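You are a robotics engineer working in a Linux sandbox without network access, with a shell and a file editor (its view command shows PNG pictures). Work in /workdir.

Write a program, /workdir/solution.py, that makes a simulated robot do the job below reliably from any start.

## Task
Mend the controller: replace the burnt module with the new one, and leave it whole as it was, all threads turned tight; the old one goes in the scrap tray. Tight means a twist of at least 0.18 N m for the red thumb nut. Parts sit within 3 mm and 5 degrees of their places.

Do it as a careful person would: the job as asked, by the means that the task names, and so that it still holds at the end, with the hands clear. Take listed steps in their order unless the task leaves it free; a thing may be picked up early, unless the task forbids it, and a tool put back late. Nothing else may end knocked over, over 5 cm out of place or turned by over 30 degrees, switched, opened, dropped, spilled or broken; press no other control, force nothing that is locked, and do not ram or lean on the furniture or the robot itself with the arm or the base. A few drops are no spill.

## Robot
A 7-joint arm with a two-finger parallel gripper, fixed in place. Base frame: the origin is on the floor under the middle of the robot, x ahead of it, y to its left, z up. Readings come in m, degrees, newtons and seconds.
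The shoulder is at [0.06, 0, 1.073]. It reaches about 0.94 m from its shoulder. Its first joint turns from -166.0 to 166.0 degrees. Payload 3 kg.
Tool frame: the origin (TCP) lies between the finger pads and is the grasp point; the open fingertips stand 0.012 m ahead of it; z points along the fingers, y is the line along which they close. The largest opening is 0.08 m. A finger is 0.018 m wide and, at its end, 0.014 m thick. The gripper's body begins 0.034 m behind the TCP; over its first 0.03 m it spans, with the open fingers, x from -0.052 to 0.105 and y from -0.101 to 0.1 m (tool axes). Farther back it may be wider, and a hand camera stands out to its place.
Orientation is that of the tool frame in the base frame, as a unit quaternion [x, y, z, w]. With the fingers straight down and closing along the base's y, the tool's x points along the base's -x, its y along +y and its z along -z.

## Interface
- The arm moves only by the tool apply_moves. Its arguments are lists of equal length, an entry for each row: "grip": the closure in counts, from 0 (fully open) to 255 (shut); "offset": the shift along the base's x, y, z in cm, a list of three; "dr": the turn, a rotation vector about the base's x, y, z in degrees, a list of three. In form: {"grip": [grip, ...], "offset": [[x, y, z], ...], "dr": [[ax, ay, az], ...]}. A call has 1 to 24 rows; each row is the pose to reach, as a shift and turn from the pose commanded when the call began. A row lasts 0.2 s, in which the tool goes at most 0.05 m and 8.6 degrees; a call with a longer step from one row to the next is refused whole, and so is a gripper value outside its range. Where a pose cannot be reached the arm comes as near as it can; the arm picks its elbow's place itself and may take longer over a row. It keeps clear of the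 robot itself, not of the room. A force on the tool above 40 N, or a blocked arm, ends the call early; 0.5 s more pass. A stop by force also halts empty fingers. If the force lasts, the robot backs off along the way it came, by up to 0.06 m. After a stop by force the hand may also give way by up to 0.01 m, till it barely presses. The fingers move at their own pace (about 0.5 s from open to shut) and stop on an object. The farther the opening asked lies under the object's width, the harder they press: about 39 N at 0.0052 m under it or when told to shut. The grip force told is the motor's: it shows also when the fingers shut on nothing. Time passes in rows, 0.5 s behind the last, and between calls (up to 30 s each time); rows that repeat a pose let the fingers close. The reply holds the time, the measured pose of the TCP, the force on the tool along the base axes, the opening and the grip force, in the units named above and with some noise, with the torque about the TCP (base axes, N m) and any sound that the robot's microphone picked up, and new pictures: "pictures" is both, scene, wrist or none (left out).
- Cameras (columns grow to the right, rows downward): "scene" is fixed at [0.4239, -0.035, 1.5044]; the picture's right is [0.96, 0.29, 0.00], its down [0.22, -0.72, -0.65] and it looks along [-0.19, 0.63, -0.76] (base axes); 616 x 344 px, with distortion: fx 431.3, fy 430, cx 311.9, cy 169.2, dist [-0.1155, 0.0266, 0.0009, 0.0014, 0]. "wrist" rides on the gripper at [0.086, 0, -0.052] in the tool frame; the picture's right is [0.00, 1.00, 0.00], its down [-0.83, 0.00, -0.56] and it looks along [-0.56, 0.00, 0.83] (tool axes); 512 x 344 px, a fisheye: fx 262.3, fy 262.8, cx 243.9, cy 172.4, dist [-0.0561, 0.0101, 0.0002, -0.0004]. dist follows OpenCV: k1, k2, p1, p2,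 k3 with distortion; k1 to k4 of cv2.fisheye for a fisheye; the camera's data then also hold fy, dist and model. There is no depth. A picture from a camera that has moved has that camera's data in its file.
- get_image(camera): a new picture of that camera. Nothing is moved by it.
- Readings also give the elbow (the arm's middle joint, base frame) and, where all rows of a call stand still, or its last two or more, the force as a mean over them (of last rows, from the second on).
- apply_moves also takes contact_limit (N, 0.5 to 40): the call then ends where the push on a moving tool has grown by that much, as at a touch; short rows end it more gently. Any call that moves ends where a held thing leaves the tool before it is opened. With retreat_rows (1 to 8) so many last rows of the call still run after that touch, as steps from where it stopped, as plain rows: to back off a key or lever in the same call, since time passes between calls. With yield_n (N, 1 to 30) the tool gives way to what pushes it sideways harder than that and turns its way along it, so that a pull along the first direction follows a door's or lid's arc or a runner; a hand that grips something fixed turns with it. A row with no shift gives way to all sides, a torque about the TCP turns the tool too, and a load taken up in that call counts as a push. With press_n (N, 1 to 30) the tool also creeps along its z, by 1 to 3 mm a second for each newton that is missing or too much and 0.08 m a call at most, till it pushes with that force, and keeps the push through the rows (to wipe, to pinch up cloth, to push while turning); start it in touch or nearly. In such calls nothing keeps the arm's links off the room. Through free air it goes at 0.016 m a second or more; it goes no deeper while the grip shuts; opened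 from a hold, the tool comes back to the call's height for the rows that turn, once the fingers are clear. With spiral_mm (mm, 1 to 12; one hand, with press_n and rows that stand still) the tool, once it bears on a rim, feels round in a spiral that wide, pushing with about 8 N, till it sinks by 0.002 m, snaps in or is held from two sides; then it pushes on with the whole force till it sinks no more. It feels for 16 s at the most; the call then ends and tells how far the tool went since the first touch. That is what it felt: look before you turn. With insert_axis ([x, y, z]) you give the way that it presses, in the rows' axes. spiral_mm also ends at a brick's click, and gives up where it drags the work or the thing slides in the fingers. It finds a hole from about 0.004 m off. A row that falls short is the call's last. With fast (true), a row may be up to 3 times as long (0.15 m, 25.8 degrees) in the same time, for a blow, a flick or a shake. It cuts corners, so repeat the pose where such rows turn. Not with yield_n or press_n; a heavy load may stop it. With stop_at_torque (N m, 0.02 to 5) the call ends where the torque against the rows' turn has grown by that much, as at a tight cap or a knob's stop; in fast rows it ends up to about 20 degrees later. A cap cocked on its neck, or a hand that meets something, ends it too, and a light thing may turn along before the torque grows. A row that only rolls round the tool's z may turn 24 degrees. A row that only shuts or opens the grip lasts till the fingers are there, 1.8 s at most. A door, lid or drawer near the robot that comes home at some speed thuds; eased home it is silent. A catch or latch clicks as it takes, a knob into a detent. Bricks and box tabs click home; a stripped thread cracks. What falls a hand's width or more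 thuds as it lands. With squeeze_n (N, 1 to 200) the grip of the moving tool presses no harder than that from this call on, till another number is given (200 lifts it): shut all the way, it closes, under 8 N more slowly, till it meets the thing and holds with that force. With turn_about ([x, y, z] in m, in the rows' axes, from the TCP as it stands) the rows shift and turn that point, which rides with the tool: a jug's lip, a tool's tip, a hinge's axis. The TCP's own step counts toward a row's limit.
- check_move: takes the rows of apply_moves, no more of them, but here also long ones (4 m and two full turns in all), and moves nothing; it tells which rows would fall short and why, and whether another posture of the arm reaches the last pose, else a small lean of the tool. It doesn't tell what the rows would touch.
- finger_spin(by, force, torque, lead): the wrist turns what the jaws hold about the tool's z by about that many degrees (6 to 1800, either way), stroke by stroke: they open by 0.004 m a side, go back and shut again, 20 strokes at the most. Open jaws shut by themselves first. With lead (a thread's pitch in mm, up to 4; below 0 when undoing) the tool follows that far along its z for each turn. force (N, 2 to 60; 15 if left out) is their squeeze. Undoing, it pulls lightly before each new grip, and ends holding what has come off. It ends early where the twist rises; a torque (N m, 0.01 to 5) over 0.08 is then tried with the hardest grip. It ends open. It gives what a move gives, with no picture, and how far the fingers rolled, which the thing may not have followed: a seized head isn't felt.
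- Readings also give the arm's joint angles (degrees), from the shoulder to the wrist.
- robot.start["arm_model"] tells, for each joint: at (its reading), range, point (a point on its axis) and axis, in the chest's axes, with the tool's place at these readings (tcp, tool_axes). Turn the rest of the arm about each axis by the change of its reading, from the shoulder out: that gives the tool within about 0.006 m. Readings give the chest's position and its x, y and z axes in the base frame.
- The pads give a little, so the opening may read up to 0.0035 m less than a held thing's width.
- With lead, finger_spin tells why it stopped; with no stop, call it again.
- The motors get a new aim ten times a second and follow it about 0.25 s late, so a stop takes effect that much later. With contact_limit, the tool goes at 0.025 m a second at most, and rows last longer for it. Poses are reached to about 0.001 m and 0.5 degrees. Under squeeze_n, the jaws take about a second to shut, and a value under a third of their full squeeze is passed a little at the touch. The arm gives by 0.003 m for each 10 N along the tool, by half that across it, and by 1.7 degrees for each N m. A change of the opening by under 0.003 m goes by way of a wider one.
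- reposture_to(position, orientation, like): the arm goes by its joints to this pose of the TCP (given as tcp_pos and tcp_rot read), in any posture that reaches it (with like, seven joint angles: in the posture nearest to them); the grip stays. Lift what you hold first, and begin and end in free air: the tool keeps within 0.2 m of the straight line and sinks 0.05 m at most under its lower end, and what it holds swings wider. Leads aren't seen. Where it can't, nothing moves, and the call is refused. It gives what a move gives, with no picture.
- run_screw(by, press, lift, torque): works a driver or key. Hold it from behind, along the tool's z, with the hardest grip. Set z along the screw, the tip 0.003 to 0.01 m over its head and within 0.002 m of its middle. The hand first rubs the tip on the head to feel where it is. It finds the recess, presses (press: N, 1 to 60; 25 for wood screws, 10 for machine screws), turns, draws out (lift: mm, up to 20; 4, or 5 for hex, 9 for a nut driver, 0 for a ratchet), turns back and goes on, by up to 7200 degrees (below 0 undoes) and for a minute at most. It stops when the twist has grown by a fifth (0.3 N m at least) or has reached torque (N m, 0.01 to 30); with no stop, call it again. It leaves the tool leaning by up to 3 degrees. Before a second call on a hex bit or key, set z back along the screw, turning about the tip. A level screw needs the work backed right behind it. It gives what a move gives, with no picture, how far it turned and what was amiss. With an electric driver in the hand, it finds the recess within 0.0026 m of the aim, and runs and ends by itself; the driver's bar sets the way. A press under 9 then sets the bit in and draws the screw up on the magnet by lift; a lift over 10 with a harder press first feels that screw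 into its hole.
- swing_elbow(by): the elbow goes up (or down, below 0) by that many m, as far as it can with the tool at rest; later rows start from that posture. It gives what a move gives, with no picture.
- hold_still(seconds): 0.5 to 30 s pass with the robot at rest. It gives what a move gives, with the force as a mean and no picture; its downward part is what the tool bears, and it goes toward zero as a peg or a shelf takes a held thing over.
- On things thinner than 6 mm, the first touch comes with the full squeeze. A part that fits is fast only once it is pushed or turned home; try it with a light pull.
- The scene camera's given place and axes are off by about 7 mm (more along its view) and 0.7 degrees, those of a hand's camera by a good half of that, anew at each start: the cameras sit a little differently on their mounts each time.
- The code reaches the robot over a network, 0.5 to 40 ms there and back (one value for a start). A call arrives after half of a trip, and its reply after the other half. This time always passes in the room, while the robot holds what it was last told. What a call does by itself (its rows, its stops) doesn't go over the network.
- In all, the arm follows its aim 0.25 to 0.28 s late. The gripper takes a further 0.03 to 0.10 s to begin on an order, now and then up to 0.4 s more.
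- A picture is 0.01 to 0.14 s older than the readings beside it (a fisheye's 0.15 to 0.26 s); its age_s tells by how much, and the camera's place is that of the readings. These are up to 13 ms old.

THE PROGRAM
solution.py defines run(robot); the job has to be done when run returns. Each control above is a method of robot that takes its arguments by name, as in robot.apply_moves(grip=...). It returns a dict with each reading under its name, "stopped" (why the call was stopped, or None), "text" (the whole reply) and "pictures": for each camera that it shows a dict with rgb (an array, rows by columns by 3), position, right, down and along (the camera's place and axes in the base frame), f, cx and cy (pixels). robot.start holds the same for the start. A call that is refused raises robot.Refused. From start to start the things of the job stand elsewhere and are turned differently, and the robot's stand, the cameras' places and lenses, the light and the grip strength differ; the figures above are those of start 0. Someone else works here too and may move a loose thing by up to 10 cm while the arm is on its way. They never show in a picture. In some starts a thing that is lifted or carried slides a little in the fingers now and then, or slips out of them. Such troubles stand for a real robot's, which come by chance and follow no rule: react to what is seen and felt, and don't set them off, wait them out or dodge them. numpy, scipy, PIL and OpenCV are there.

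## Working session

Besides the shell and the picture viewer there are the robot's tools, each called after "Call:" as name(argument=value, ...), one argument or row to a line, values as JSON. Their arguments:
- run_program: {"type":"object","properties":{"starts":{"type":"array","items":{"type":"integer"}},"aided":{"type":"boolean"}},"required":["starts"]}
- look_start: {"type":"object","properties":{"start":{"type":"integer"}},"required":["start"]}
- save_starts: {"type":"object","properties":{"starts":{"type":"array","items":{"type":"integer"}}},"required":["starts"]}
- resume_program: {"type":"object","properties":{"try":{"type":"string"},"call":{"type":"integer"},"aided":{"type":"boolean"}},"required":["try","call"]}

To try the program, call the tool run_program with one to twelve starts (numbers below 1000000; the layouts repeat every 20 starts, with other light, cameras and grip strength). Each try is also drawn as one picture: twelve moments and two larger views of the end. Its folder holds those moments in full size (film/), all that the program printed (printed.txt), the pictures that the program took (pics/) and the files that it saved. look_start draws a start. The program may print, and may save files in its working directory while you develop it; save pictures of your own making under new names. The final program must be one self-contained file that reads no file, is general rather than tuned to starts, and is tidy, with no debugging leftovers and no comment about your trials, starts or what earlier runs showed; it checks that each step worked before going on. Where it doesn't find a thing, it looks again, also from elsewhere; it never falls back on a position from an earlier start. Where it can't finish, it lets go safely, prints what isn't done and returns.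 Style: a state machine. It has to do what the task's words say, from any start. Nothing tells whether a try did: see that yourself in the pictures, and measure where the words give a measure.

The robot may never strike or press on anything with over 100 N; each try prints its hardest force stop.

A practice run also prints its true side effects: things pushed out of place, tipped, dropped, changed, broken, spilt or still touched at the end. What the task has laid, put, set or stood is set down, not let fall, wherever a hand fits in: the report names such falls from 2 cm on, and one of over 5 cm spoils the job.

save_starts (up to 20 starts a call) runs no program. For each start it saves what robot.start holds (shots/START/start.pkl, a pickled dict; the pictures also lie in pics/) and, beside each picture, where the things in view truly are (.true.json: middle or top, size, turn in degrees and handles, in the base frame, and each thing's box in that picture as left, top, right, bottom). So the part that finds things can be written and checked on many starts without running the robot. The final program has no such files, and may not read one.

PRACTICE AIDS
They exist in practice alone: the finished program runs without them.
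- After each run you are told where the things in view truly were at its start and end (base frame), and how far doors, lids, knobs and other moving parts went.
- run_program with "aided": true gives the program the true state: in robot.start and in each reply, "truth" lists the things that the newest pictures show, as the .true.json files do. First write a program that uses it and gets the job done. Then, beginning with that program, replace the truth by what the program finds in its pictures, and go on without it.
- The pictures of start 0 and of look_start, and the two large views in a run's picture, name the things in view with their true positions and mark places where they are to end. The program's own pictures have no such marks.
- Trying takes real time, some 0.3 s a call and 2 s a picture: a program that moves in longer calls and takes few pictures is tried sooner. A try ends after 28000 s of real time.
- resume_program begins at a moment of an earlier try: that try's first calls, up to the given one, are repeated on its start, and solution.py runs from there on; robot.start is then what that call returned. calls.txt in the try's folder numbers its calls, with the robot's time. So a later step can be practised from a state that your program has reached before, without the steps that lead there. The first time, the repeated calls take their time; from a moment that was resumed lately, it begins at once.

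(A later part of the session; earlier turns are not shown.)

View /workdir/v/a.png

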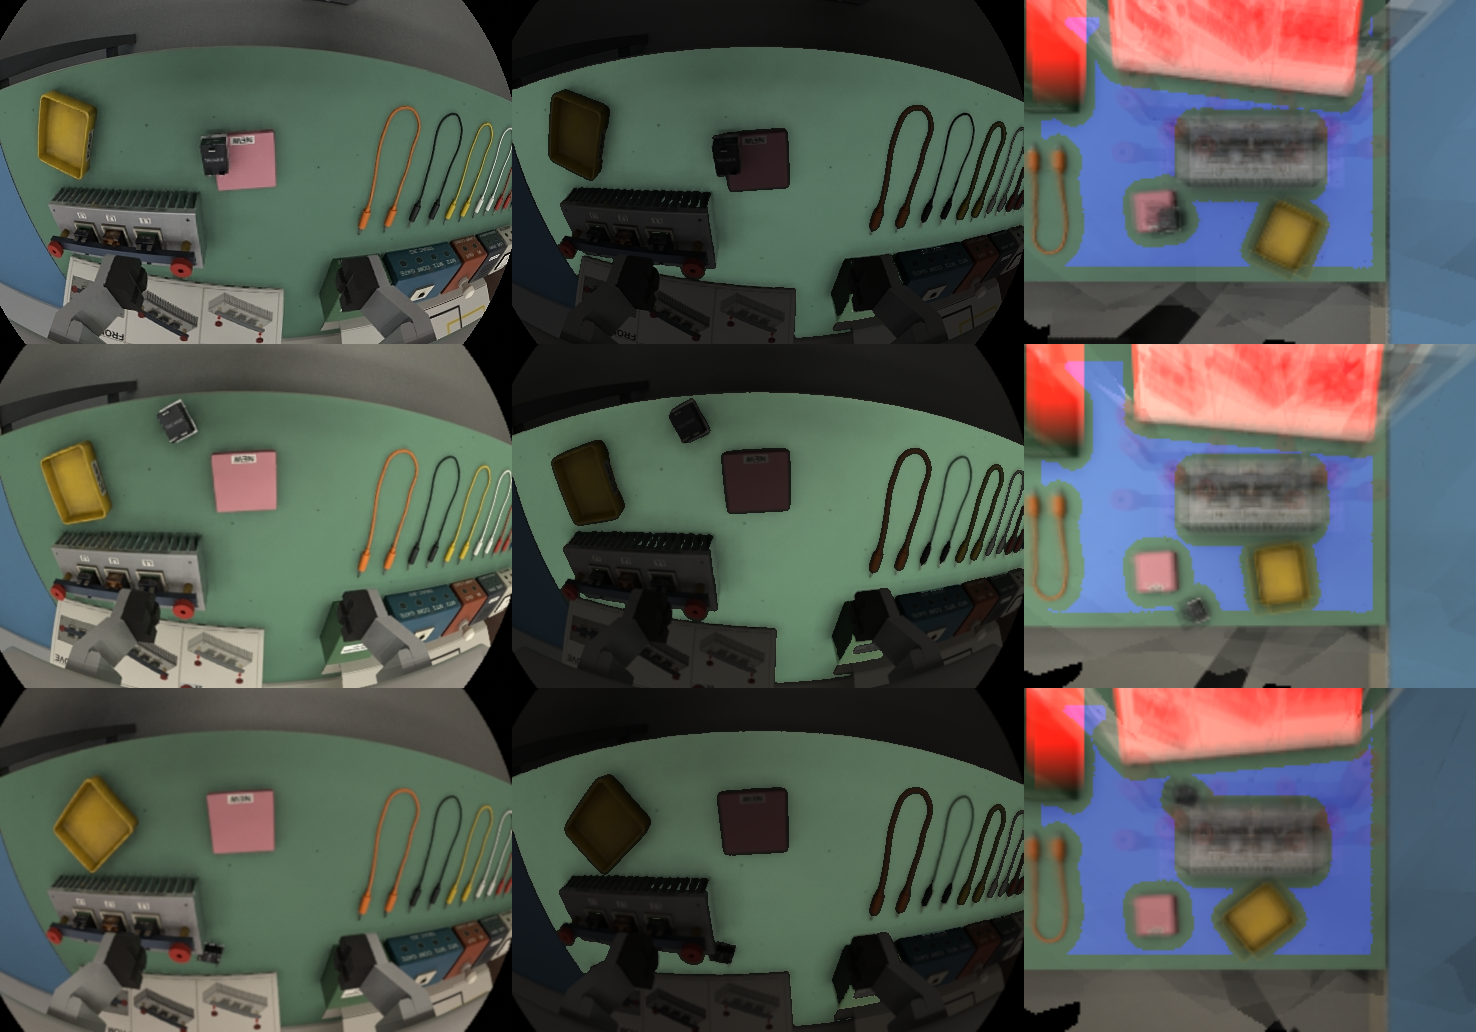

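```bash
cd /workdir && wc -l src/*.py && cat src/a_geometry.py src/b_vision.py
```

```text
  168 src/a_geometry.py
  234 src/b_vision.py
  121 src/c_search.py
  146 src/d_arm.py
  212 src/e_bench.py
  145 src/f_plan.py
  279 src/g_skills.py
  272 src/h_job.py
 1577 total
"""Mend the heater controller: swap its burnt power module for the new one.

Lengths are in metres and angles in degrees. The controller's frame lies in the middle of its top
face, with x along the clamp bar and y toward the back. A part's frame lies in its middle.
"""
import itertools
from enum import Enum
from functools import cached_property, lru_cache

import cv2
import numpy as np
from scipy import ndimage
from scipy.spatial.transform import Rotation

X, Y, Z = np.eye(3)


class Setback(Exception):
    """A step did not work out and has to be tried afresh."""


# ---------------------------------------------------------------------------------------- geometry

def unit(v):
    return v / (np.linalg.norm(v, axis=-1, keepdims=True) + 1e-12)


def wrap(angle):
    return (angle + 180) % 360 - 180


def angle_between(a, b):
    return np.degrees(np.arccos(np.clip(unit(a) @ unit(b), -1, 1)))


def turn(axis, angle):
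    return Rotation.from_rotvec(np.radians(angle) * unit(axis)).as_matrix()


def swing(a, b):
    """The shortest turn that takes direction a to direction b."""
    return turn(np.cross(a, b), angle_between(a, b))


def lattice(*axes):
    return np.array(list(itertools.product(*axes)), float)


class Pose:
    """A place and an orientation."""

    def __init__(self, p=(0, 0, 0), R=np.eye(3)):
        self.p, self.R = np.array(p, float), np.array(R, float)

    @property
    def yaw(self):
        return np.degrees(np.arctan2(self.R[1, 0], self.R[0, 0]))

    def at(self, points):
        return np.asarray(points, float) @ self.R.T + self.p

    def local(self, points):
        return (np.asarray(points, float) - self.p) @ self.R

    def __mul__(self, other):
        return Pose(self.at(other.p), self.R @ other.R)

    def inverse(self):
        return Pose(-self.p @ self.R, self.R.T)

    def shifted(self, shift):
        return Pose(self.p + shift, self.R)

    def gap_to(self, other):
        """The shift and the turn (radians) that lead to the other pose."""
        return np.r_[other.p - self.p, Rotation.from_matrix(other.R @ self.R.T).as_rotvec()]

    def nudged(self, step, axes):
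        """Shifted by step[:3] and turned about its origin by step[3:] (radians), along the given axes."""
        return Pose(self.p + axes @ step[:3], Rotation.from_rotvec(axes @ step[3:6]).as_matrix() @ self.R)


class Box:
    """A box between two corners, given in some frame."""

    def __init__(self, frame, low, high):
        self.pose = frame * Pose(np.add(low, high) / 2)
        self.half = np.abs(np.subtract(high, low)) / 2

    def distance(self, points):
        beyond = np.abs(self.pose.local(points)) - self.half
        return np.linalg.norm(np.maximum(beyond, 0), axis=-1) + np.minimum(beyond.max(-1), 0)

    def skin(self, spacing):
        """Points all over the surface."""
        points = lattice(*(np.linspace(-h, h, 2 + int(2 * h / spacing)) for h in self.half))
        return self.pose.at(points[np.any(np.isclose(np.abs(points), self.half), axis=1)])

    def hides(self, eye, points, depth=0.004):
        origin = self.pose.local(eye)
        way = self.pose.local(points) - origin
        heading = unit(way) + 1e-9
        a, b = (-self.half - origin) / heading, (self.half - origin) / heading
        enter, leave = np.minimum(a, b).max(-1), np.maximum(a, b).min(-1)
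        return (enter < leave) & (leave > 0) & (enter < np.linalg.norm(way, axis=-1) - depth)


def hidden(boxes, eye, points):
    return np.any([np.zeros(len(points), bool)] + [box.hides(eye, points) for box in boxes], axis=0)


class Shape:
    """An upright convex prism, perhaps narrower at its foot, and the mix of colour channels in which it stands out."""

    def __init__(self, outline, height, spacing, foot=1.0, **colour):
        self.colour = colour
        n = len(outline)
        low = np.column_stack([foot * outline, np.full(n, -height / 2)])
        high = np.column_stack([outline, np.full(n, height / 2)])
        self.half = high.max(0)
        self.normals = np.vstack([unit(np.cross(np.roll(low, -1, 0) - low, high - low)), Z, -Z])
        self.offsets = np.r_[np.sum(self.normals[:n] * low, 1), height / 2, height / 2]
        samples = []
        for i in range(n):
            j = (i + 1) % n
            for a, b, face in ((high[i], high[j], n), (low[i], low[j], n + 1), (low[j], high[j], j)):
                count = round(np.linalg.norm(b - a) / spacing)
                samples += [(a + (b - a) * (k + 0.5) / count, unit(b - a), (i, face)) for k in range(count)]
        self.points, self.tangents, self.faces = (np.array(column) for column in zip(*samples))

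    @classmethod
    def cuboid(cls, x, y, z, spacing, **colour):
        return cls(np.array([[1, 1], [-1, 1], [-1, -1], [1, -1]]) * [x / 2, y / 2], z, spacing, **colour)

    @classmethod
    def cylinder(cls, radius, z, spacing, **colour):
        angles = np.linspace(0, 2 * np.pi, 32, endpoint=False)
        return cls(radius * np.column_stack([np.cos(angles), np.sin(angles)]), z, spacing, **colour)

    def outline(self, eye, creases=False):
        """Points on the edges that bound the shape as seen from `eye`, and those edges' directions."""
        facing = (self.normals @ eye > self.offsets)[self.faces]
        on = facing[:, 0] != facing[:, 1]
        if creases:
            on |= facing[:, 0] & (np.sum(self.normals[self.faces[:, 0]] * self.normals[self.faces[:, 1]], 1) < 0.5)
        return self.points[on], self.tangents[on]

    def box(self, pose, margin=0.0):
        return Box(pose, -self.half - margin, self.half + margin)


BLOCK = Shape.cuboid(0.2303, 0.1003, 0.0002, 0.004, light=0.5, green=-1.5)
NUT = Shape.cylinder(0.0127, 0.0092, 0.002, warm=1.0, green=-1.0)
BAR = Shape.cuboid(0.224, 0.016, 0.010, 0.002, light=-0.5, tint=-1.0, warm=-1.5)
MODULE = Shape.cuboid(0.0253, 0.035, 0.0165, 0.002, light=-0.5, tint=-1.0)
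TRAY = Shape.cuboid(0.098, 0.083, 0.0245, 0.005, foot=0.93, warm=1.0, green=0.5)
PAD = Shape.cuboid(0.069, 0.069, 0.012, 0.005, green=-2.0)

BLOCK_HEIGHT = 0.045
STUD_X, STUD_TOP = 0.098, 0.040
SOCKET_X = (-0.05, 0.0, 0.05)
BAR_Z, NUT_Z, MODULE_Z = 0.025, 0.0404, 0.0119

TAB = Shape.cuboid(0.0063, 0.0008, 0.008, 0.002)
NUT_DETAIL = [(NUT, Pose()), (Shape.cylinder(0.0034, 0.0002, 0.0006), Pose([0, 0, 0.0046]))]
BAR_DETAIL = [(BAR, Pose())] + [(Shape.cylinder(0.004, 0.0002, 0.0006), Pose([x, 0, 0.005])) for x in (-STUD_X, STUD_X)]
MODULE_DETAIL = [(MODULE, Pose()), (Shape.cuboid(0.028, 0.042, 0.003, 0.002), Pose([0, 0, -0.0104]))]
MODULE_DETAIL += [(TAB, Pose([x, y, 0.0121])) for x, y in ((-0.007, -0.0135), (0.007, -0.0135), (0, 0.0135))]


# ------------------------------------------------------------------------------------------ vision

class View:
    """One picture with its camera, and the parts of the hand that stand in its way."""

    def __init__(self, picture, mount=Pose(), screens=()):
        self.rgb = picture["rgb"].astype(np.float32)
        self.focal = np.array([picture["f"], picture.get("fy", picture["f"])])
        self.centre = np.array([picture["cx"], picture["cy"]])
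        self.dist = np.array(picture.get("dist", np.zeros(5)), float)
        self.fisheye = picture.get("model") == "fisheye"
        axes = np.array([picture["right"], picture["down"], picture["along"]]).T
        self.nominal = Pose(picture["position"], Rotation.from_matrix(axes).as_matrix())
        self.camera = self.nominal * mount
        self.screens = list(screens)
        self.images = {}

    @cached_property
    def channels(self):
        red, green, blue = np.moveaxis(np.log(cv2.GaussianBlur(self.rgb, (0, 0), 0.6) + 8), 2, 0)
        greenness = green - (red + blue) / 2
        return {"light": (red + green + blue) / 3, "green": greenness, "tint": np.abs(greenness), "warm": (red - blue) / 2}

    def image(self, shape):
        """A picture in which the shape is brighter than what surrounds it."""
        if shape not in self.images:
            self.images[shape] = sum(weight * self.channels[name] for name, weight in shape.colour.items())
        return self.images[shape]

    @cached_property
    def mat(self):
        """Where the picture shows the bare green mat."""
        green, warm, light = (cv2.blur(self.channels[name], (3, 3)) for name in ("green", "warm", "light"))
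        greenish = (green >= min(0.1, np.percentile(green, 90))) & (green - warm >= np.percentile(green - warm, 40))
        alike = (np.abs(green - np.median(green[greenish])) < 0.075) & (np.abs(warm - np.median(warm[greenish])) < 0.1)
        return alike & (light > np.median(light[greenish]) - 0.6)

    @cached_property
    def sharpness(self):
        """How strongly the colour changes across lines that run in each of eight directions."""
        colour = np.dstack([self.channels[name] for name in ("light", "green", "warm")])
        dx, dy = (cv2.Sobel(colour, cv2.CV_32F, *order, scale=1 / 8) for order in ((1, 0), (0, 1)))
        changes = (np.linalg.norm(np.cos(a) * dy - np.sin(a) * dx, axis=2).astype(np.float32) for a in np.arange(8) * np.pi / 8)
        return [cv2.GaussianBlur(change / (change + 0.1), (0, 0), 0.7) for change in changes]

    def bend(self, t):
        s, k = t * t, self.dist
        return 1 + s * (k[0] + s * (k[1] + (s * (k[2] + s * k[3]) if self.fisheye else 0)))

    def project(self, points):
        q = self.camera.local(points)
        r = np.hypot(q[..., 0], q[..., 1]) + 1e-12
        angle = np.minimum(np.arctan2(r, q[..., 2]), 1.5)
        t = angle if self.fisheye else np.tan(angle)
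        return q[..., :2] * (t * self.bend(t) / r)[..., None] * self.focal + self.centre

    def ray(self, pixels):
        m = (np.asarray(pixels, float) - self.centre) / self.focal
        t = bent = np.linalg.norm(m, axis=-1) + 1e-12
        for _ in range(8):
            t = bent / self.bend(t)
        angle = t if self.fisheye else np.arctan(t)
        return np.concatenate([m * (np.sin(angle) / bent)[..., None], np.cos(angle)[..., None]], -1) @ self.camera.R.T

    def shows(self, points, screens=()):
        pixels = self.project(points)
        within = np.all((pixels > 5) & (pixels < np.array(self.rgb.shape[1::-1]) - 6), axis=-1)
        within &= np.linalg.norm((pixels - self.centre) / self.focal, axis=-1) < 0.95
        return within & ~hidden(self.screens + list(screens), self.camera.p, points)

    def outline(self, shape, pose, screens):
        """The shape's outline as far as it is in view: points, their pixels and the inward directions."""
        points, tangents = shape.outline(pose.local(self.camera.p))
        points, tangents = pose.at(points), tangents @ pose.R.T
        seen = self.shows(points, screens)
        points, tangents = points[seen], tangents[seen]
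        pixels = self.project(points)
        along = unit(self.project(points + 1e-4 * tangents) - pixels)
        inward = along[:, ::-1] * [-1, 1]
        deeper = self.project(points + 1e-3 * (pose.p - points)) - pixels
        return points, pixels, inward * np.sign(np.sum(inward * deeper, 1))[:, None]

    def edges(self, shape, pose, screens, reach):
        """The outline's points that have an edge within `reach` pixels, each with the normal of the
        plane through that edge and the camera; and how many points are in view."""
        points, pixels, inward = self.outline(shape, pose, screens)
        if not len(points):
            return points, points, 0
        along = inward[:, ::-1] * [-1, 1]
        steps = np.arange(-reach - 3, reach + 3.1, 0.5)
        comb = pixels[:, None, None] + inward[:, None, None] * steps[:, None, None] + along[:, None, None] * [[-1], [0], [1]]
        rows, lines = np.arange(len(points)), comb.reshape(len(points), -1, 2)
        rise = slope(sample(self.image(shape), lines).reshape(comb.shape[:3]).mean(2))
        best = np.argmax(rise[:, 6:-6] * (1 - 0.3 * (steps[6:-6] / reach) ** 2), 1) + 6
        colours = sample(self.rgb, lines).reshape(comb.shape[:3] + (3,)).mean(2)
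        change = unit(colours[rows, best + 4] - colours[rows, best - 4])
        sharp = slope(np.sum(colours * change[:, None], 2))
        peak = np.argmax(np.where(np.abs(np.arange(len(steps)) - best[:, None]) <= 3, sharp, -np.inf), 1)
        a, b, c = (sharp[rows, peak + k] for k in (-1, 0, 1))
        found = (rise[rows, best] > 0.025) & (b >= a) & (b >= c) & (b > 1.5)
        shift = steps[peak] + 0.25 * (a - c) / np.minimum(a - 2 * b + c, -1e-9)
        hits = (pixels + inward * shift[:, None])[found]
        planes = unit(np.cross(self.ray(hits), self.ray(hits + along[found])))
        return points[found], planes, len(points)


def sample(image, pixels):
    grid = np.asarray(pixels, np.float32)
    values = cv2.remap(image, grid.reshape(-1, grid.shape[-2], 2), None, cv2.INTER_LINEAR, borderMode=cv2.BORDER_REPLICATE)
    return values.reshape(grid.shape[:-1] + image.shape[2:])


def slope(profiles):
    return 2 * ndimage.gaussian_filter1d(profiles, 1.2, axis=1, order=1, mode="nearest")


def slack(across, up, tilt, yaw):
    """How freely a fit may shift and turn a thing."""
    return np.r_[across, across, up, np.radians([tilt, tilt, yaw])]


def lever(points, origin, planes, axes):
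    return np.hstack([planes @ axes, np.cross(points - origin, planes) @ axes])


def edge_equations(view, pieces, pose, screens, reach, axes):
    """Misses in pixels, their change with the pose and with the camera, and the count of points in view."""
    found = [view.edges(shape, pose * offset, screens, reach) for shape, offset in pieces]
    points, planes = (np.vstack([f[k] for f in found]) for k in (0, 1))
    sight = points - view.camera.p
    planes = planes * (view.focal[0] / np.linalg.norm(sight, axis=1))[:, None]
    return (np.sum(planes * sight, 1), lever(points, pose.p, planes, axes),
            -lever(points, view.camera.p, planes, view.camera.R), sum(f[2] for f in found))


def robust_step(misses, changes, freedom, gone, scale):
    """The step that best undoes the misses, wild ones aside, while the way gone stays within `freedom`."""
    step, stiffness = np.zeros(len(freedom)), 1 / freedom ** 2
    for softness in (4, 2, 1, 1, 1):
        weights = 1 / (1 + ((misses + changes @ step) / (scale * softness)) ** 2) ** 2
        weighted = changes.T * weights
        step = -np.linalg.solve(weighted @ changes + np.diag(stiffness), weighted @ misses + stiffness * gone)
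    return step


def fit(pieces, pose, views, screens, freedom, axes=np.eye(3), reaches=(6, 4, 3, 2)):
    """Pulls a model's outline onto the edges in the pictures. Gives the pose and the share that matches."""
    gone = np.zeros(6)
    for reach in reaches:
        misses, changes, _, counts = zip(*(edge_equations(view, pieces, pose, screens, reach, axes) for view in views))
        misses, changes = np.concatenate(misses), np.vstack(changes)
        step = robust_step(misses, changes, freedom, gone, 0.4 + 0.2 * reach)
        pose, gone = pose.nudged(step, axes), gone + step
    return pose, np.sum(np.abs(misses + changes @ step) < 1.0) / max(sum(counts), 20 * min(len(views), 3))


def best_matches(pieces, poses, shifts, views, screens, count):
    """Tries each pose at each shift, and gives those whose outline has the most contrast."""
    ranked = []
    for pose in poses:
        total, weight = np.zeros(len(shifts)), 20
        for view, (shape, offset) in itertools.product(views, pieces):
            points, pixels, inward = view.outline(shape, pose * offset, screens)
            if len(points):
                keep = slice(None, None, 1 + len(points) // 50)
                middle = (pose * offset).p
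                moved = pixels[keep] + (view.project(middle + shifts) - view.project(middle))[:, None]
                image = view.image(shape)
                contrast = sample(image, moved + 3 * inward[keep]) - sample(image, moved - 3 * inward[keep])
                total += np.clip(contrast, -0.3, 0.3).sum(1)
                weight += moved.shape[1]
        ranked.append((total.max() / weight, pose.shifted(shifts[total.argmax()])))
    return [pose for _, pose in sorted(ranked, key=lambda entry: -entry[0])[:count]]


def calibrate(pieces, pose, views, screens):
    """Finds a level thing and the wrist camera's error on its mount together, from several views."""
    gone, mount = np.zeros(12), Pose()
    freedom = np.r_[slack(0.05, 0.05, 1e-3, 20), slack(0.003, 0.003, 0.3, 0.3)]
    shifts = lattice(np.arange(-0.021, 0.022, 0.003), np.arange(-0.021, 0.022, 0.003), [0])
    for view in views:
        view.camera = view.nominal
    apparent = [fit(pieces, best_matches(pieces, [pose], shifts, [view], screens, 1)[0], [view], screens,
                    slack(0.01, 0.01, 1, 3))[0] for view in views]
    for reach in (0, 0, 4, 3, 2, 2):
        misses, changes, count = [], [], 0
        for view, seen in zip(views, apparent):
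            if reach:
                miss, by_pose, by_camera, in_view = edge_equations(view, pieces, pose, screens, reach, np.eye(3))
            else:
                miss, by_pose, by_camera, in_view = edge_equations(view, pieces, seen, screens, 2, np.eye(3))
                miss = miss + by_pose @ seen.gap_to(pose)
            misses.append(miss)
            changes.append(np.hstack([by_pose, by_camera]))
            count += in_view
        misses, changes = np.concatenate(misses), np.vstack(changes)
        step = robust_step(misses, changes, freedom, gone, 0.4 + 0.2 * reach if reach else 6)
        pose, mount, gone = pose.nudged(step[:6], np.eye(3)), mount.nudged(step[6:], mount.R), gone + step
        for k, view in enumerate(views):
            moved = view.nominal * mount * view.camera.inverse()
            view.camera, apparent[k] = view.nominal * mount, moved * apparent[k]
    return pose, mount, np.sum(np.abs(misses + changes @ step) < 1.0) / max(count, 20)


WHOLE_CONTROLLER = [(BLOCK, Pose())] + [(NUT, Pose([x, 0, NUT_Z])) for x in (-STUD_X, STUD_X)]


def controller_screens(block):
    """What stands on the closed controller and may hide its rim."""
    return [Box(block, [-0.113, -0.010, 0.019], [0.113, 0.010, 0.030]), Box(block, [-0.066, -0.02, 0.002], [0.066, 0.02, 0.028])]


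def spot_controller(view, shoulder):
    """The controller's rough pose from one picture, by its two red nuts and its rim; or None."""
    red = (view.image(NUT) > 0.55) & (view.channels["green"] < -0.18)
    _, _, stats, middles = cv2.connectedComponentsWithStats(ndimage.binary_closing(red).astype(np.uint8))
    spots = [(view.ray(middle), stat[cv2.CC_STAT_AREA]) for middle, stat in zip(middles[1:], stats[1:])]
    spots = [(ray, area) for ray, area in spots if area > 12 and ray[2] < -0.2]
    best, best_share = None, 0.45
    for (a, area_a), (b, area_b) in itertools.combinations(spots, 2):
        a, b = a / -a[2], b / -b[2]
        drop = 2 * STUD_X / np.linalg.norm(a - b)
        expected = np.pi * (0.013 * view.focal[0] / (drop * np.linalg.norm(a + b) / 2)) ** 2
        if not 0.25 < min(area_a, area_b) / expected <= max(area_a, area_b) / expected < 2.5:
            continue
        middle = view.camera.p + drop * (a + b) / 2 - NUT_Z * Z
        along = unit(b - a) * np.sign(np.cross(b - a, middle - shoulder)[2])
        pose = Pose(middle, np.column_stack([along, np.cross(Z, along), Z]))
        pose, share = fit(WHOLE_CONTROLLER, pose, [view], controller_screens(pose), slack(0.01, 0.01, 1e-3, 3))
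        if share > best_share:
            best, best_share = pose, share
    return best
```

```bash
cd /workdir && cat src/c_search.py src/d_arm.py
```

```text
CELL = 0.004
MAP_X, MAP_Y = np.arange(-0.42, 0.42, CELL), np.arange(-0.34, 0.30, CELL)
MAP_SIZE = (len(MAP_X), len(MAP_Y))


def overhead_map(views, images, screens, frame, level):
    """The pictures laid over each other on a level plane, and where any of them shows that plane."""
    grid = frame.at(lattice(MAP_X, MAP_Y, [level]))
    total, weight = np.zeros(MAP_SIZE, np.float32), np.zeros(MAP_SIZE, np.float32)
    for view, image in zip(views, images):
        seen = view.shows(grid, screens).reshape(MAP_SIZE)
        total += seen * sample(image, view.project(grid).reshape(MAP_SIZE + (2,)))
        weight += seen
    return total / np.maximum(weight, 1), (weight > 0).astype(np.float32)


def likely_poses(shape, views, screens, frame, level, count):
    """Where on a level a patch of the shape's colour and size stands out on all sides: (contrast, pose)."""
    images = [view.image(shape) - np.median(view.image(shape)[view.mat]) for view in views]
    values, known = overhead_map(views, images, screens, frame, level)
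    a, b = shape.half[:2]
    span = CELL * np.arange(-int(np.hypot(a, b) / CELL) - 5, int(np.hypot(a, b) / CELL) + 6)
    yaws = np.arange(0, 180, np.clip(np.degrees(b / a), 4, 15))

    def mean(mask, least):
        kernel = (mask / mask.sum()).astype(np.float32)
        share = cv2.filter2D(known, -1, kernel, borderType=cv2.BORDER_CONSTANT)
        total = cv2.filter2D(values, -1, kernel, borderType=cv2.BORDER_CONSTANT)
        return np.where(share > least, total / np.maximum(share, least), np.nan)

    responses = []
    for yaw in yaws:
        x, y = np.moveaxis((lattice(span, span, [0]) @ turn(Z, yaw))[:, :2].reshape(len(span), len(span), 2), 2, 0)
        inner = mean((np.abs(x) < a) & (np.abs(y) < b), 0.5)
        sides = [(np.abs(x) < a) & (np.abs(y - s * (b + 0.011)) < 0.005) for s in (-1, 1)]
        sides += [(np.abs(y) < b) & (np.abs(x - s * (a + 0.011)) < 0.005) for s in (-1, 1)]
        contrasts = np.sort(np.nan_to_num([inner - mean(side, 0.3) for side in sides], nan=9), axis=0)
        contrasts = np.where(contrasts > 8, contrasts[0], contrasts)
        responses.append(np.where(contrasts[0] > 8, 0, 0.5 * contrasts[0] + 0.5 * contrasts.mean(0)))
    best, which = np.max(responses, axis=0), np.argmax(responses, axis=0)
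    peaks = np.argwhere((best == ndimage.maximum_filter(best, 9)) & (best > 0.08))
    found = [(best[i, j], frame * Pose([MAP_X[i], MAP_Y[j], level], turn(Z, yaws[which[i, j]]))) for i, j in peaks]
    return sorted(found, key=lambda entry: -entry[0])[:count]


def surface_warmth(pose, views, screens):
    """How brown a module's body looks."""
    spots = lattice([-0.008, 0, 0.008], [-0.0175, 0.0175], [-0.003, 0, 0.004])
    normals = np.sign(spots * Y) @ pose.R.T
    values = []
    for view in views:
        points = pose.at(spots)
        seen = view.shows(points, screens) & (np.sum(unit(view.camera.p - points) * normals, 1) > 0.25)
        values += list(sample(view.channels["warm"] - view.channels["green"], view.project(points))[0 + np.flatnonzero(seen)])
    return np.mean(values) if values else 0.0


def tab_evidence(pose, views, screens):
    """Above zero if the module's single tab is at its +y end and the pair at its -y end.

    The tabs are mirrors. From outside a tab shows the bench and is lighter than the black top behind
    it; from inside it shows that top and is darker than what lies behind it.
    """
    evidence = 0.0
    for view, end in itertools.product(views, (-1, 1)):
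        spots = lattice([-0.007, 0, 0.007], [end * 0.0135], [0.0125, 0.014])
        points = pose.at(np.vstack([spots + dx * X for dx in (-0.001, 0, 0.001)]))
        toward = unit(pose.local(view.camera.p) - spots.mean(0))
        if abs(toward[1]) > max(0.35, 1.3 * abs(toward[0])) and view.shows(points, screens).all():
            left, middle, right = sample(view.channels["light"], view.project(points)).reshape(3, 3, 2).mean((0, 2))
            lighter = np.median([middle - left, middle - right, 0])
            from_outside = toward[1] * end > 0
            evidence += end * np.clip(lighter, -0.5, 0.5) * (0.5 if from_outside else -1.0)
    return evidence


def wireframe(pieces, pose, view):
    """Points on all of a model's edges that are in view, and the direction of each in the picture."""
    points, tangents = [], []
    for shape, offset in pieces:
        placed = pose * offset
        own, along = shape.outline(placed.local(view.camera.p), creases=True)
        own, along = placed.at(own), along @ placed.R.T
        seen = view.shows(own)
        for other, other_offset in pieces:
            seen &= ~other.box(pose * other_offset).hides(view.camera.p, own, 0.002) | (other is shape)
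        points.append(own[seen])
        tangents.append(along[seen])
    points, tangents = np.vstack(points), np.vstack(tangents)
    run = view.project(points + 1e-4 * tangents) - view.project(points)
    return points, np.round(np.arctan2(run[:, 1], run[:, 0]) / (np.pi / 8)).astype(int) % 8


def find_in_hand(pieces, expected, view, axes):
    """Where a held part lies between the pads, which let it shift and turn only in their own plane;
    and how well its edges match there."""
    def strengths(pose, shifts):
        points, directions = wireframe(pieces, pose, view)
        pixels = view.project(points + shifts[:, None])
        total = sum((sample(view.sharpness[k], pixels[:, directions == k]).sum(1) for k in set(directions)), np.zeros(len(shifts)))
        return total / max(len(points), 30)

    def search(pose, spans, step, pitches):
        shifts = step * lattice(*(np.arange(-span, span + 1) for span in spans)) @ axes.T
        tries = [Pose(pose.p, turn(axes[:, 1], pitch) @ pose.R) for pitch in pitches]
        scores = np.array([strengths(turned, shifts) for turned in tries])
        scores -= 3 * np.linalg.norm(pose.p + shifts - expected.p, axis=1)
        scores -= 0.002 * np.array([[angle_between(turned.R[:, 2], expected.R[:, 2])] for turned in tries])
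        i, j = np.unravel_index(scores.argmax(), scores.shape)
        return tries[i].shifted(shifts[j]), scores[i, j]

    def polish(pose):
        for _ in range(2):
            pose, score = search(pose, (4, 1, 4), 0.00025, np.arange(-1.5, 1.6, 0.5))
        return pose, score

    near = polish(search(expected, (5, 3, 5), 0.0005, [0])[0])
    far = polish(search(near[0], (17, 0, 17), 0.0007, np.arange(-30, 31, 2))[0])
    return far if far[1] > near[1] + 0.02 else near


# --------------------------------------------------------------------------------------------- arm

DOWN = np.diag([-1.0, 1.0, -1.0])
FULL_OPENING = 0.08
WRIST_BACK, WRIST_OFFSET, ARM_LENGTH = 0.207, 0.088, 0.716
ROLL_MIDDLE, ROLL_RANGE = 45, 150
LARGEST_NUDGE = slack(0.0005, 0.0005, 0.25, 0.25)


def pointing(point, yaw, axis=-Z):
    """A pose of the tool with the fingers along `axis`, rolled to `yaw`."""
    return Pose(point, swing(-Z, axis) @ turn(Z, yaw) @ DOWN)


def heading(tool):
    flat = swing(tool.R[:, 2], -Z) @ tool.R
    return np.degrees(np.arctan2(-flat[1, 0], -flat[0, 0]))


def finger_boxes(tool, opening, margin=0.0):
    segments = ((0.009, 0.0, 0.015, -0.012, 0.012), (0.010, 0.004, 0.027, -0.024, -0.010), (0.012, 0.010, 0.040, -0.036, -0.021))
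    return [Box(tool, [-x - margin, side * (opening / 2 + inner), back], [x + margin, side * (opening / 2 + outer + margin), front + margin])
            for x, inner, outer, back, front in segments for side in (-1, 1)]


def palm_box(tool):
    return Box(tool, [-0.028, -0.102, -0.11], [0.028, 0.102, -0.034])


@lru_cache(maxsize=None)
def hand_skin(opening):
    """Points all over the hand in the tool's frame, and the room that each should have."""
    fingers = np.vstack([box.skin(0.007) for box in finger_boxes(Pose(), opening)])
    camera, back, wrist = (Box(Pose(), low, high) for low, high in (
        ([0.04, -0.024, -0.11], [0.112, 0.024, -0.040]), ([-0.054, -0.04, -0.11], [0, 0.04, -0.036]), ([-0.05, -0.05, -0.26], [0.05, 0.05, -0.11])))
    body = np.vstack([box.skin(0.012) for box in (palm_box(Pose()), camera, back)])
    body = np.vstack([body[body[:, 2] > -0.06], wrist.skin(0.05), camera.skin(0.04), palm_box(Pose()).skin(0.04)])
    return np.vstack([fingers, body]), np.r_[np.zeros(len(fingers)), np.full(len(body), 0.004)]


class Arm:
    """The robot's controls, in terms of poses. `tool` is the measured pose and `aim` the commanded one."""

    def __init__(self, robot):
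        self.robot, self.reading = robot, robot.start
        self.shoulder = np.add(robot.start["chest position"], robot.start["arm_model"]["point"][1])
        self.aim, self.opening = self.tool, FULL_OPENING
        self.lens = self.tool.inverse() * View(robot.start["pictures"]["wrist"]).nominal

    @property
    def tool(self):
        return Pose(self.reading["tcp_pos"], Rotation.from_quat(self.reading["tcp_rot"]).as_matrix())

    @property
    def gap(self):
        return self.reading["finger_gap"]

    @property
    def gripping(self):
        return self.reading["grasp_force"] > 3 and self.gap > 0.005

    def azimuth(self, point):
        return np.degrees(np.arctan2(point[1] - self.shoulder[1], point[0] - self.shoulder[0]))

    def overreach(self, tool):
        """By how much the pose lies beyond the arm's reach."""
        axis = tool.R[:, 2]
        way = tool.p - WRIST_BACK * axis - self.shoulder
        along = way @ axis
        return np.hypot(along, np.linalg.norm(way - along * axis) - WRIST_OFFSET) - ARM_LENGTH

    def roll(self, tool):
        """How far the pose turns the last joint from the middle of its range."""
        return wrap(heading(tool) - self.azimuth(tool.p) - ROLL_MIDDLE)

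    def can_take(self, tool):
        return self.overreach(tool) <= 0 and abs(self.roll(tool)) <= ROLL_RANGE

    def within_reach(self, tool):
        return tool.shifted(unit((self.shoulder - tool.p) * [1, 1, 0]) * 1.1 * max(0, self.overreach(tool) + 0.008))

    def aimed_at(self, point, yaw, distance, tilt):
        """The tool's pose at which the wrist camera looks at a point, so far off the vertical."""
        R = pointing(point, yaw).R @ turn(Y, angle_between(self.lens.R[:, 2], Z) - tilt)
        return self.within_reach(Pose(point - R @ self.lens.at(distance * Z), R))

    def path(self, start, goal, step):
        """Poses from start to goal, rolling the way round that the last joint allows."""
        joint = self.azimuth(self.tool.p) - self.reading["joint angles"][6]
        first = joint + wrap(heading(start) - joint)
        last = first + wrap(heading(goal) - first)
        if abs(last - first) > 20:
            last = self.azimuth(goal.p) + ROLL_MIDDLE + self.roll(goal)
        a, b = start.R[:, 2], goal.R[:, 2]
        count = int(max(np.linalg.norm(goal.p - start.p) / step, (abs(last - first) + angle_between(a, b)) / 8)) + 1
        return [pointing(start.p + k * (goal.p - start.p), first + k * (last - first), a + k * (b - a))
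                for k in np.arange(1, count + 1) / count]

    def follow(self, poses, rest=1, **options):
        """Goes through the poses. Gives the reason if the arm stopped on the way."""
        rows = list(poses) + [poses[-1]] * rest
        grip = round(255 * (1 - self.opening / FULL_OPENING))
        for first in range(0, len(rows), 20):
            batch = rows[first:first + 20]
            self.reading = self.robot.apply_moves(
                grip=[grip] * len(batch), offset=[(100 * (row.p - self.aim.p)).tolist() for row in batch],
                dr=[Rotation.from_matrix(row.R @ self.aim.R.T).as_rotvec(degrees=True).tolist() for row in batch], **options)
            stopped = self.reading["stopped"] or ("out of reach" if "out of reach" in self.reading["text"] else None)
            self.aim = self.tool if stopped or "press_n" in options else batch[-1]
            if stopped:
                return stopped
        return None

    def move(self, goal, step=0.03, **options):
        return self.follow(self.path(self.aim, goal, step), **options)

    def shift(self, way, step=0.03, **options):
        return self.move(self.aim.shifted(way), step, **options)

    def settle(self, goal, within, span=0.02):
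        """Works the tool onto a pose, until things up to `span` from it are that near their places."""
        for attempt in range(8):
            miss = goal.gap_to(self.tool)
            if np.linalg.norm(miss[:3] * [1, 1, 0.4]) + span * np.linalg.norm(miss[3:] * [0.4, 0.4, 1]) < within * (1 + attempt / 6):
                return
            if attempt:
                self.aim = self.aim.nudged(np.clip(0.6 * miss, -LARGEST_NUDGE, LARGEST_NUDGE), np.eye(3))
            if self.move(goal, 0.005, contact_limit=10):
                return

    def set_jaws(self, opening):
        self.opening = opening
        self.follow([self.aim])

    def press_down(self, force, **options):
        self.follow([self.aim], rest=3, press_n=force, insert_axis=[0, 0, -1], **options)

    def spin(self, **options):
        self.reading = self.robot.finger_spin(**options)
        self.aim, self.opening = self.tool, 0.0 if self.gripping else self.gap
        return self.reading["stopped"] or ""

    def picture(self, camera):
        return self.robot.get_image(camera=camera)["pictures"][camera]
```

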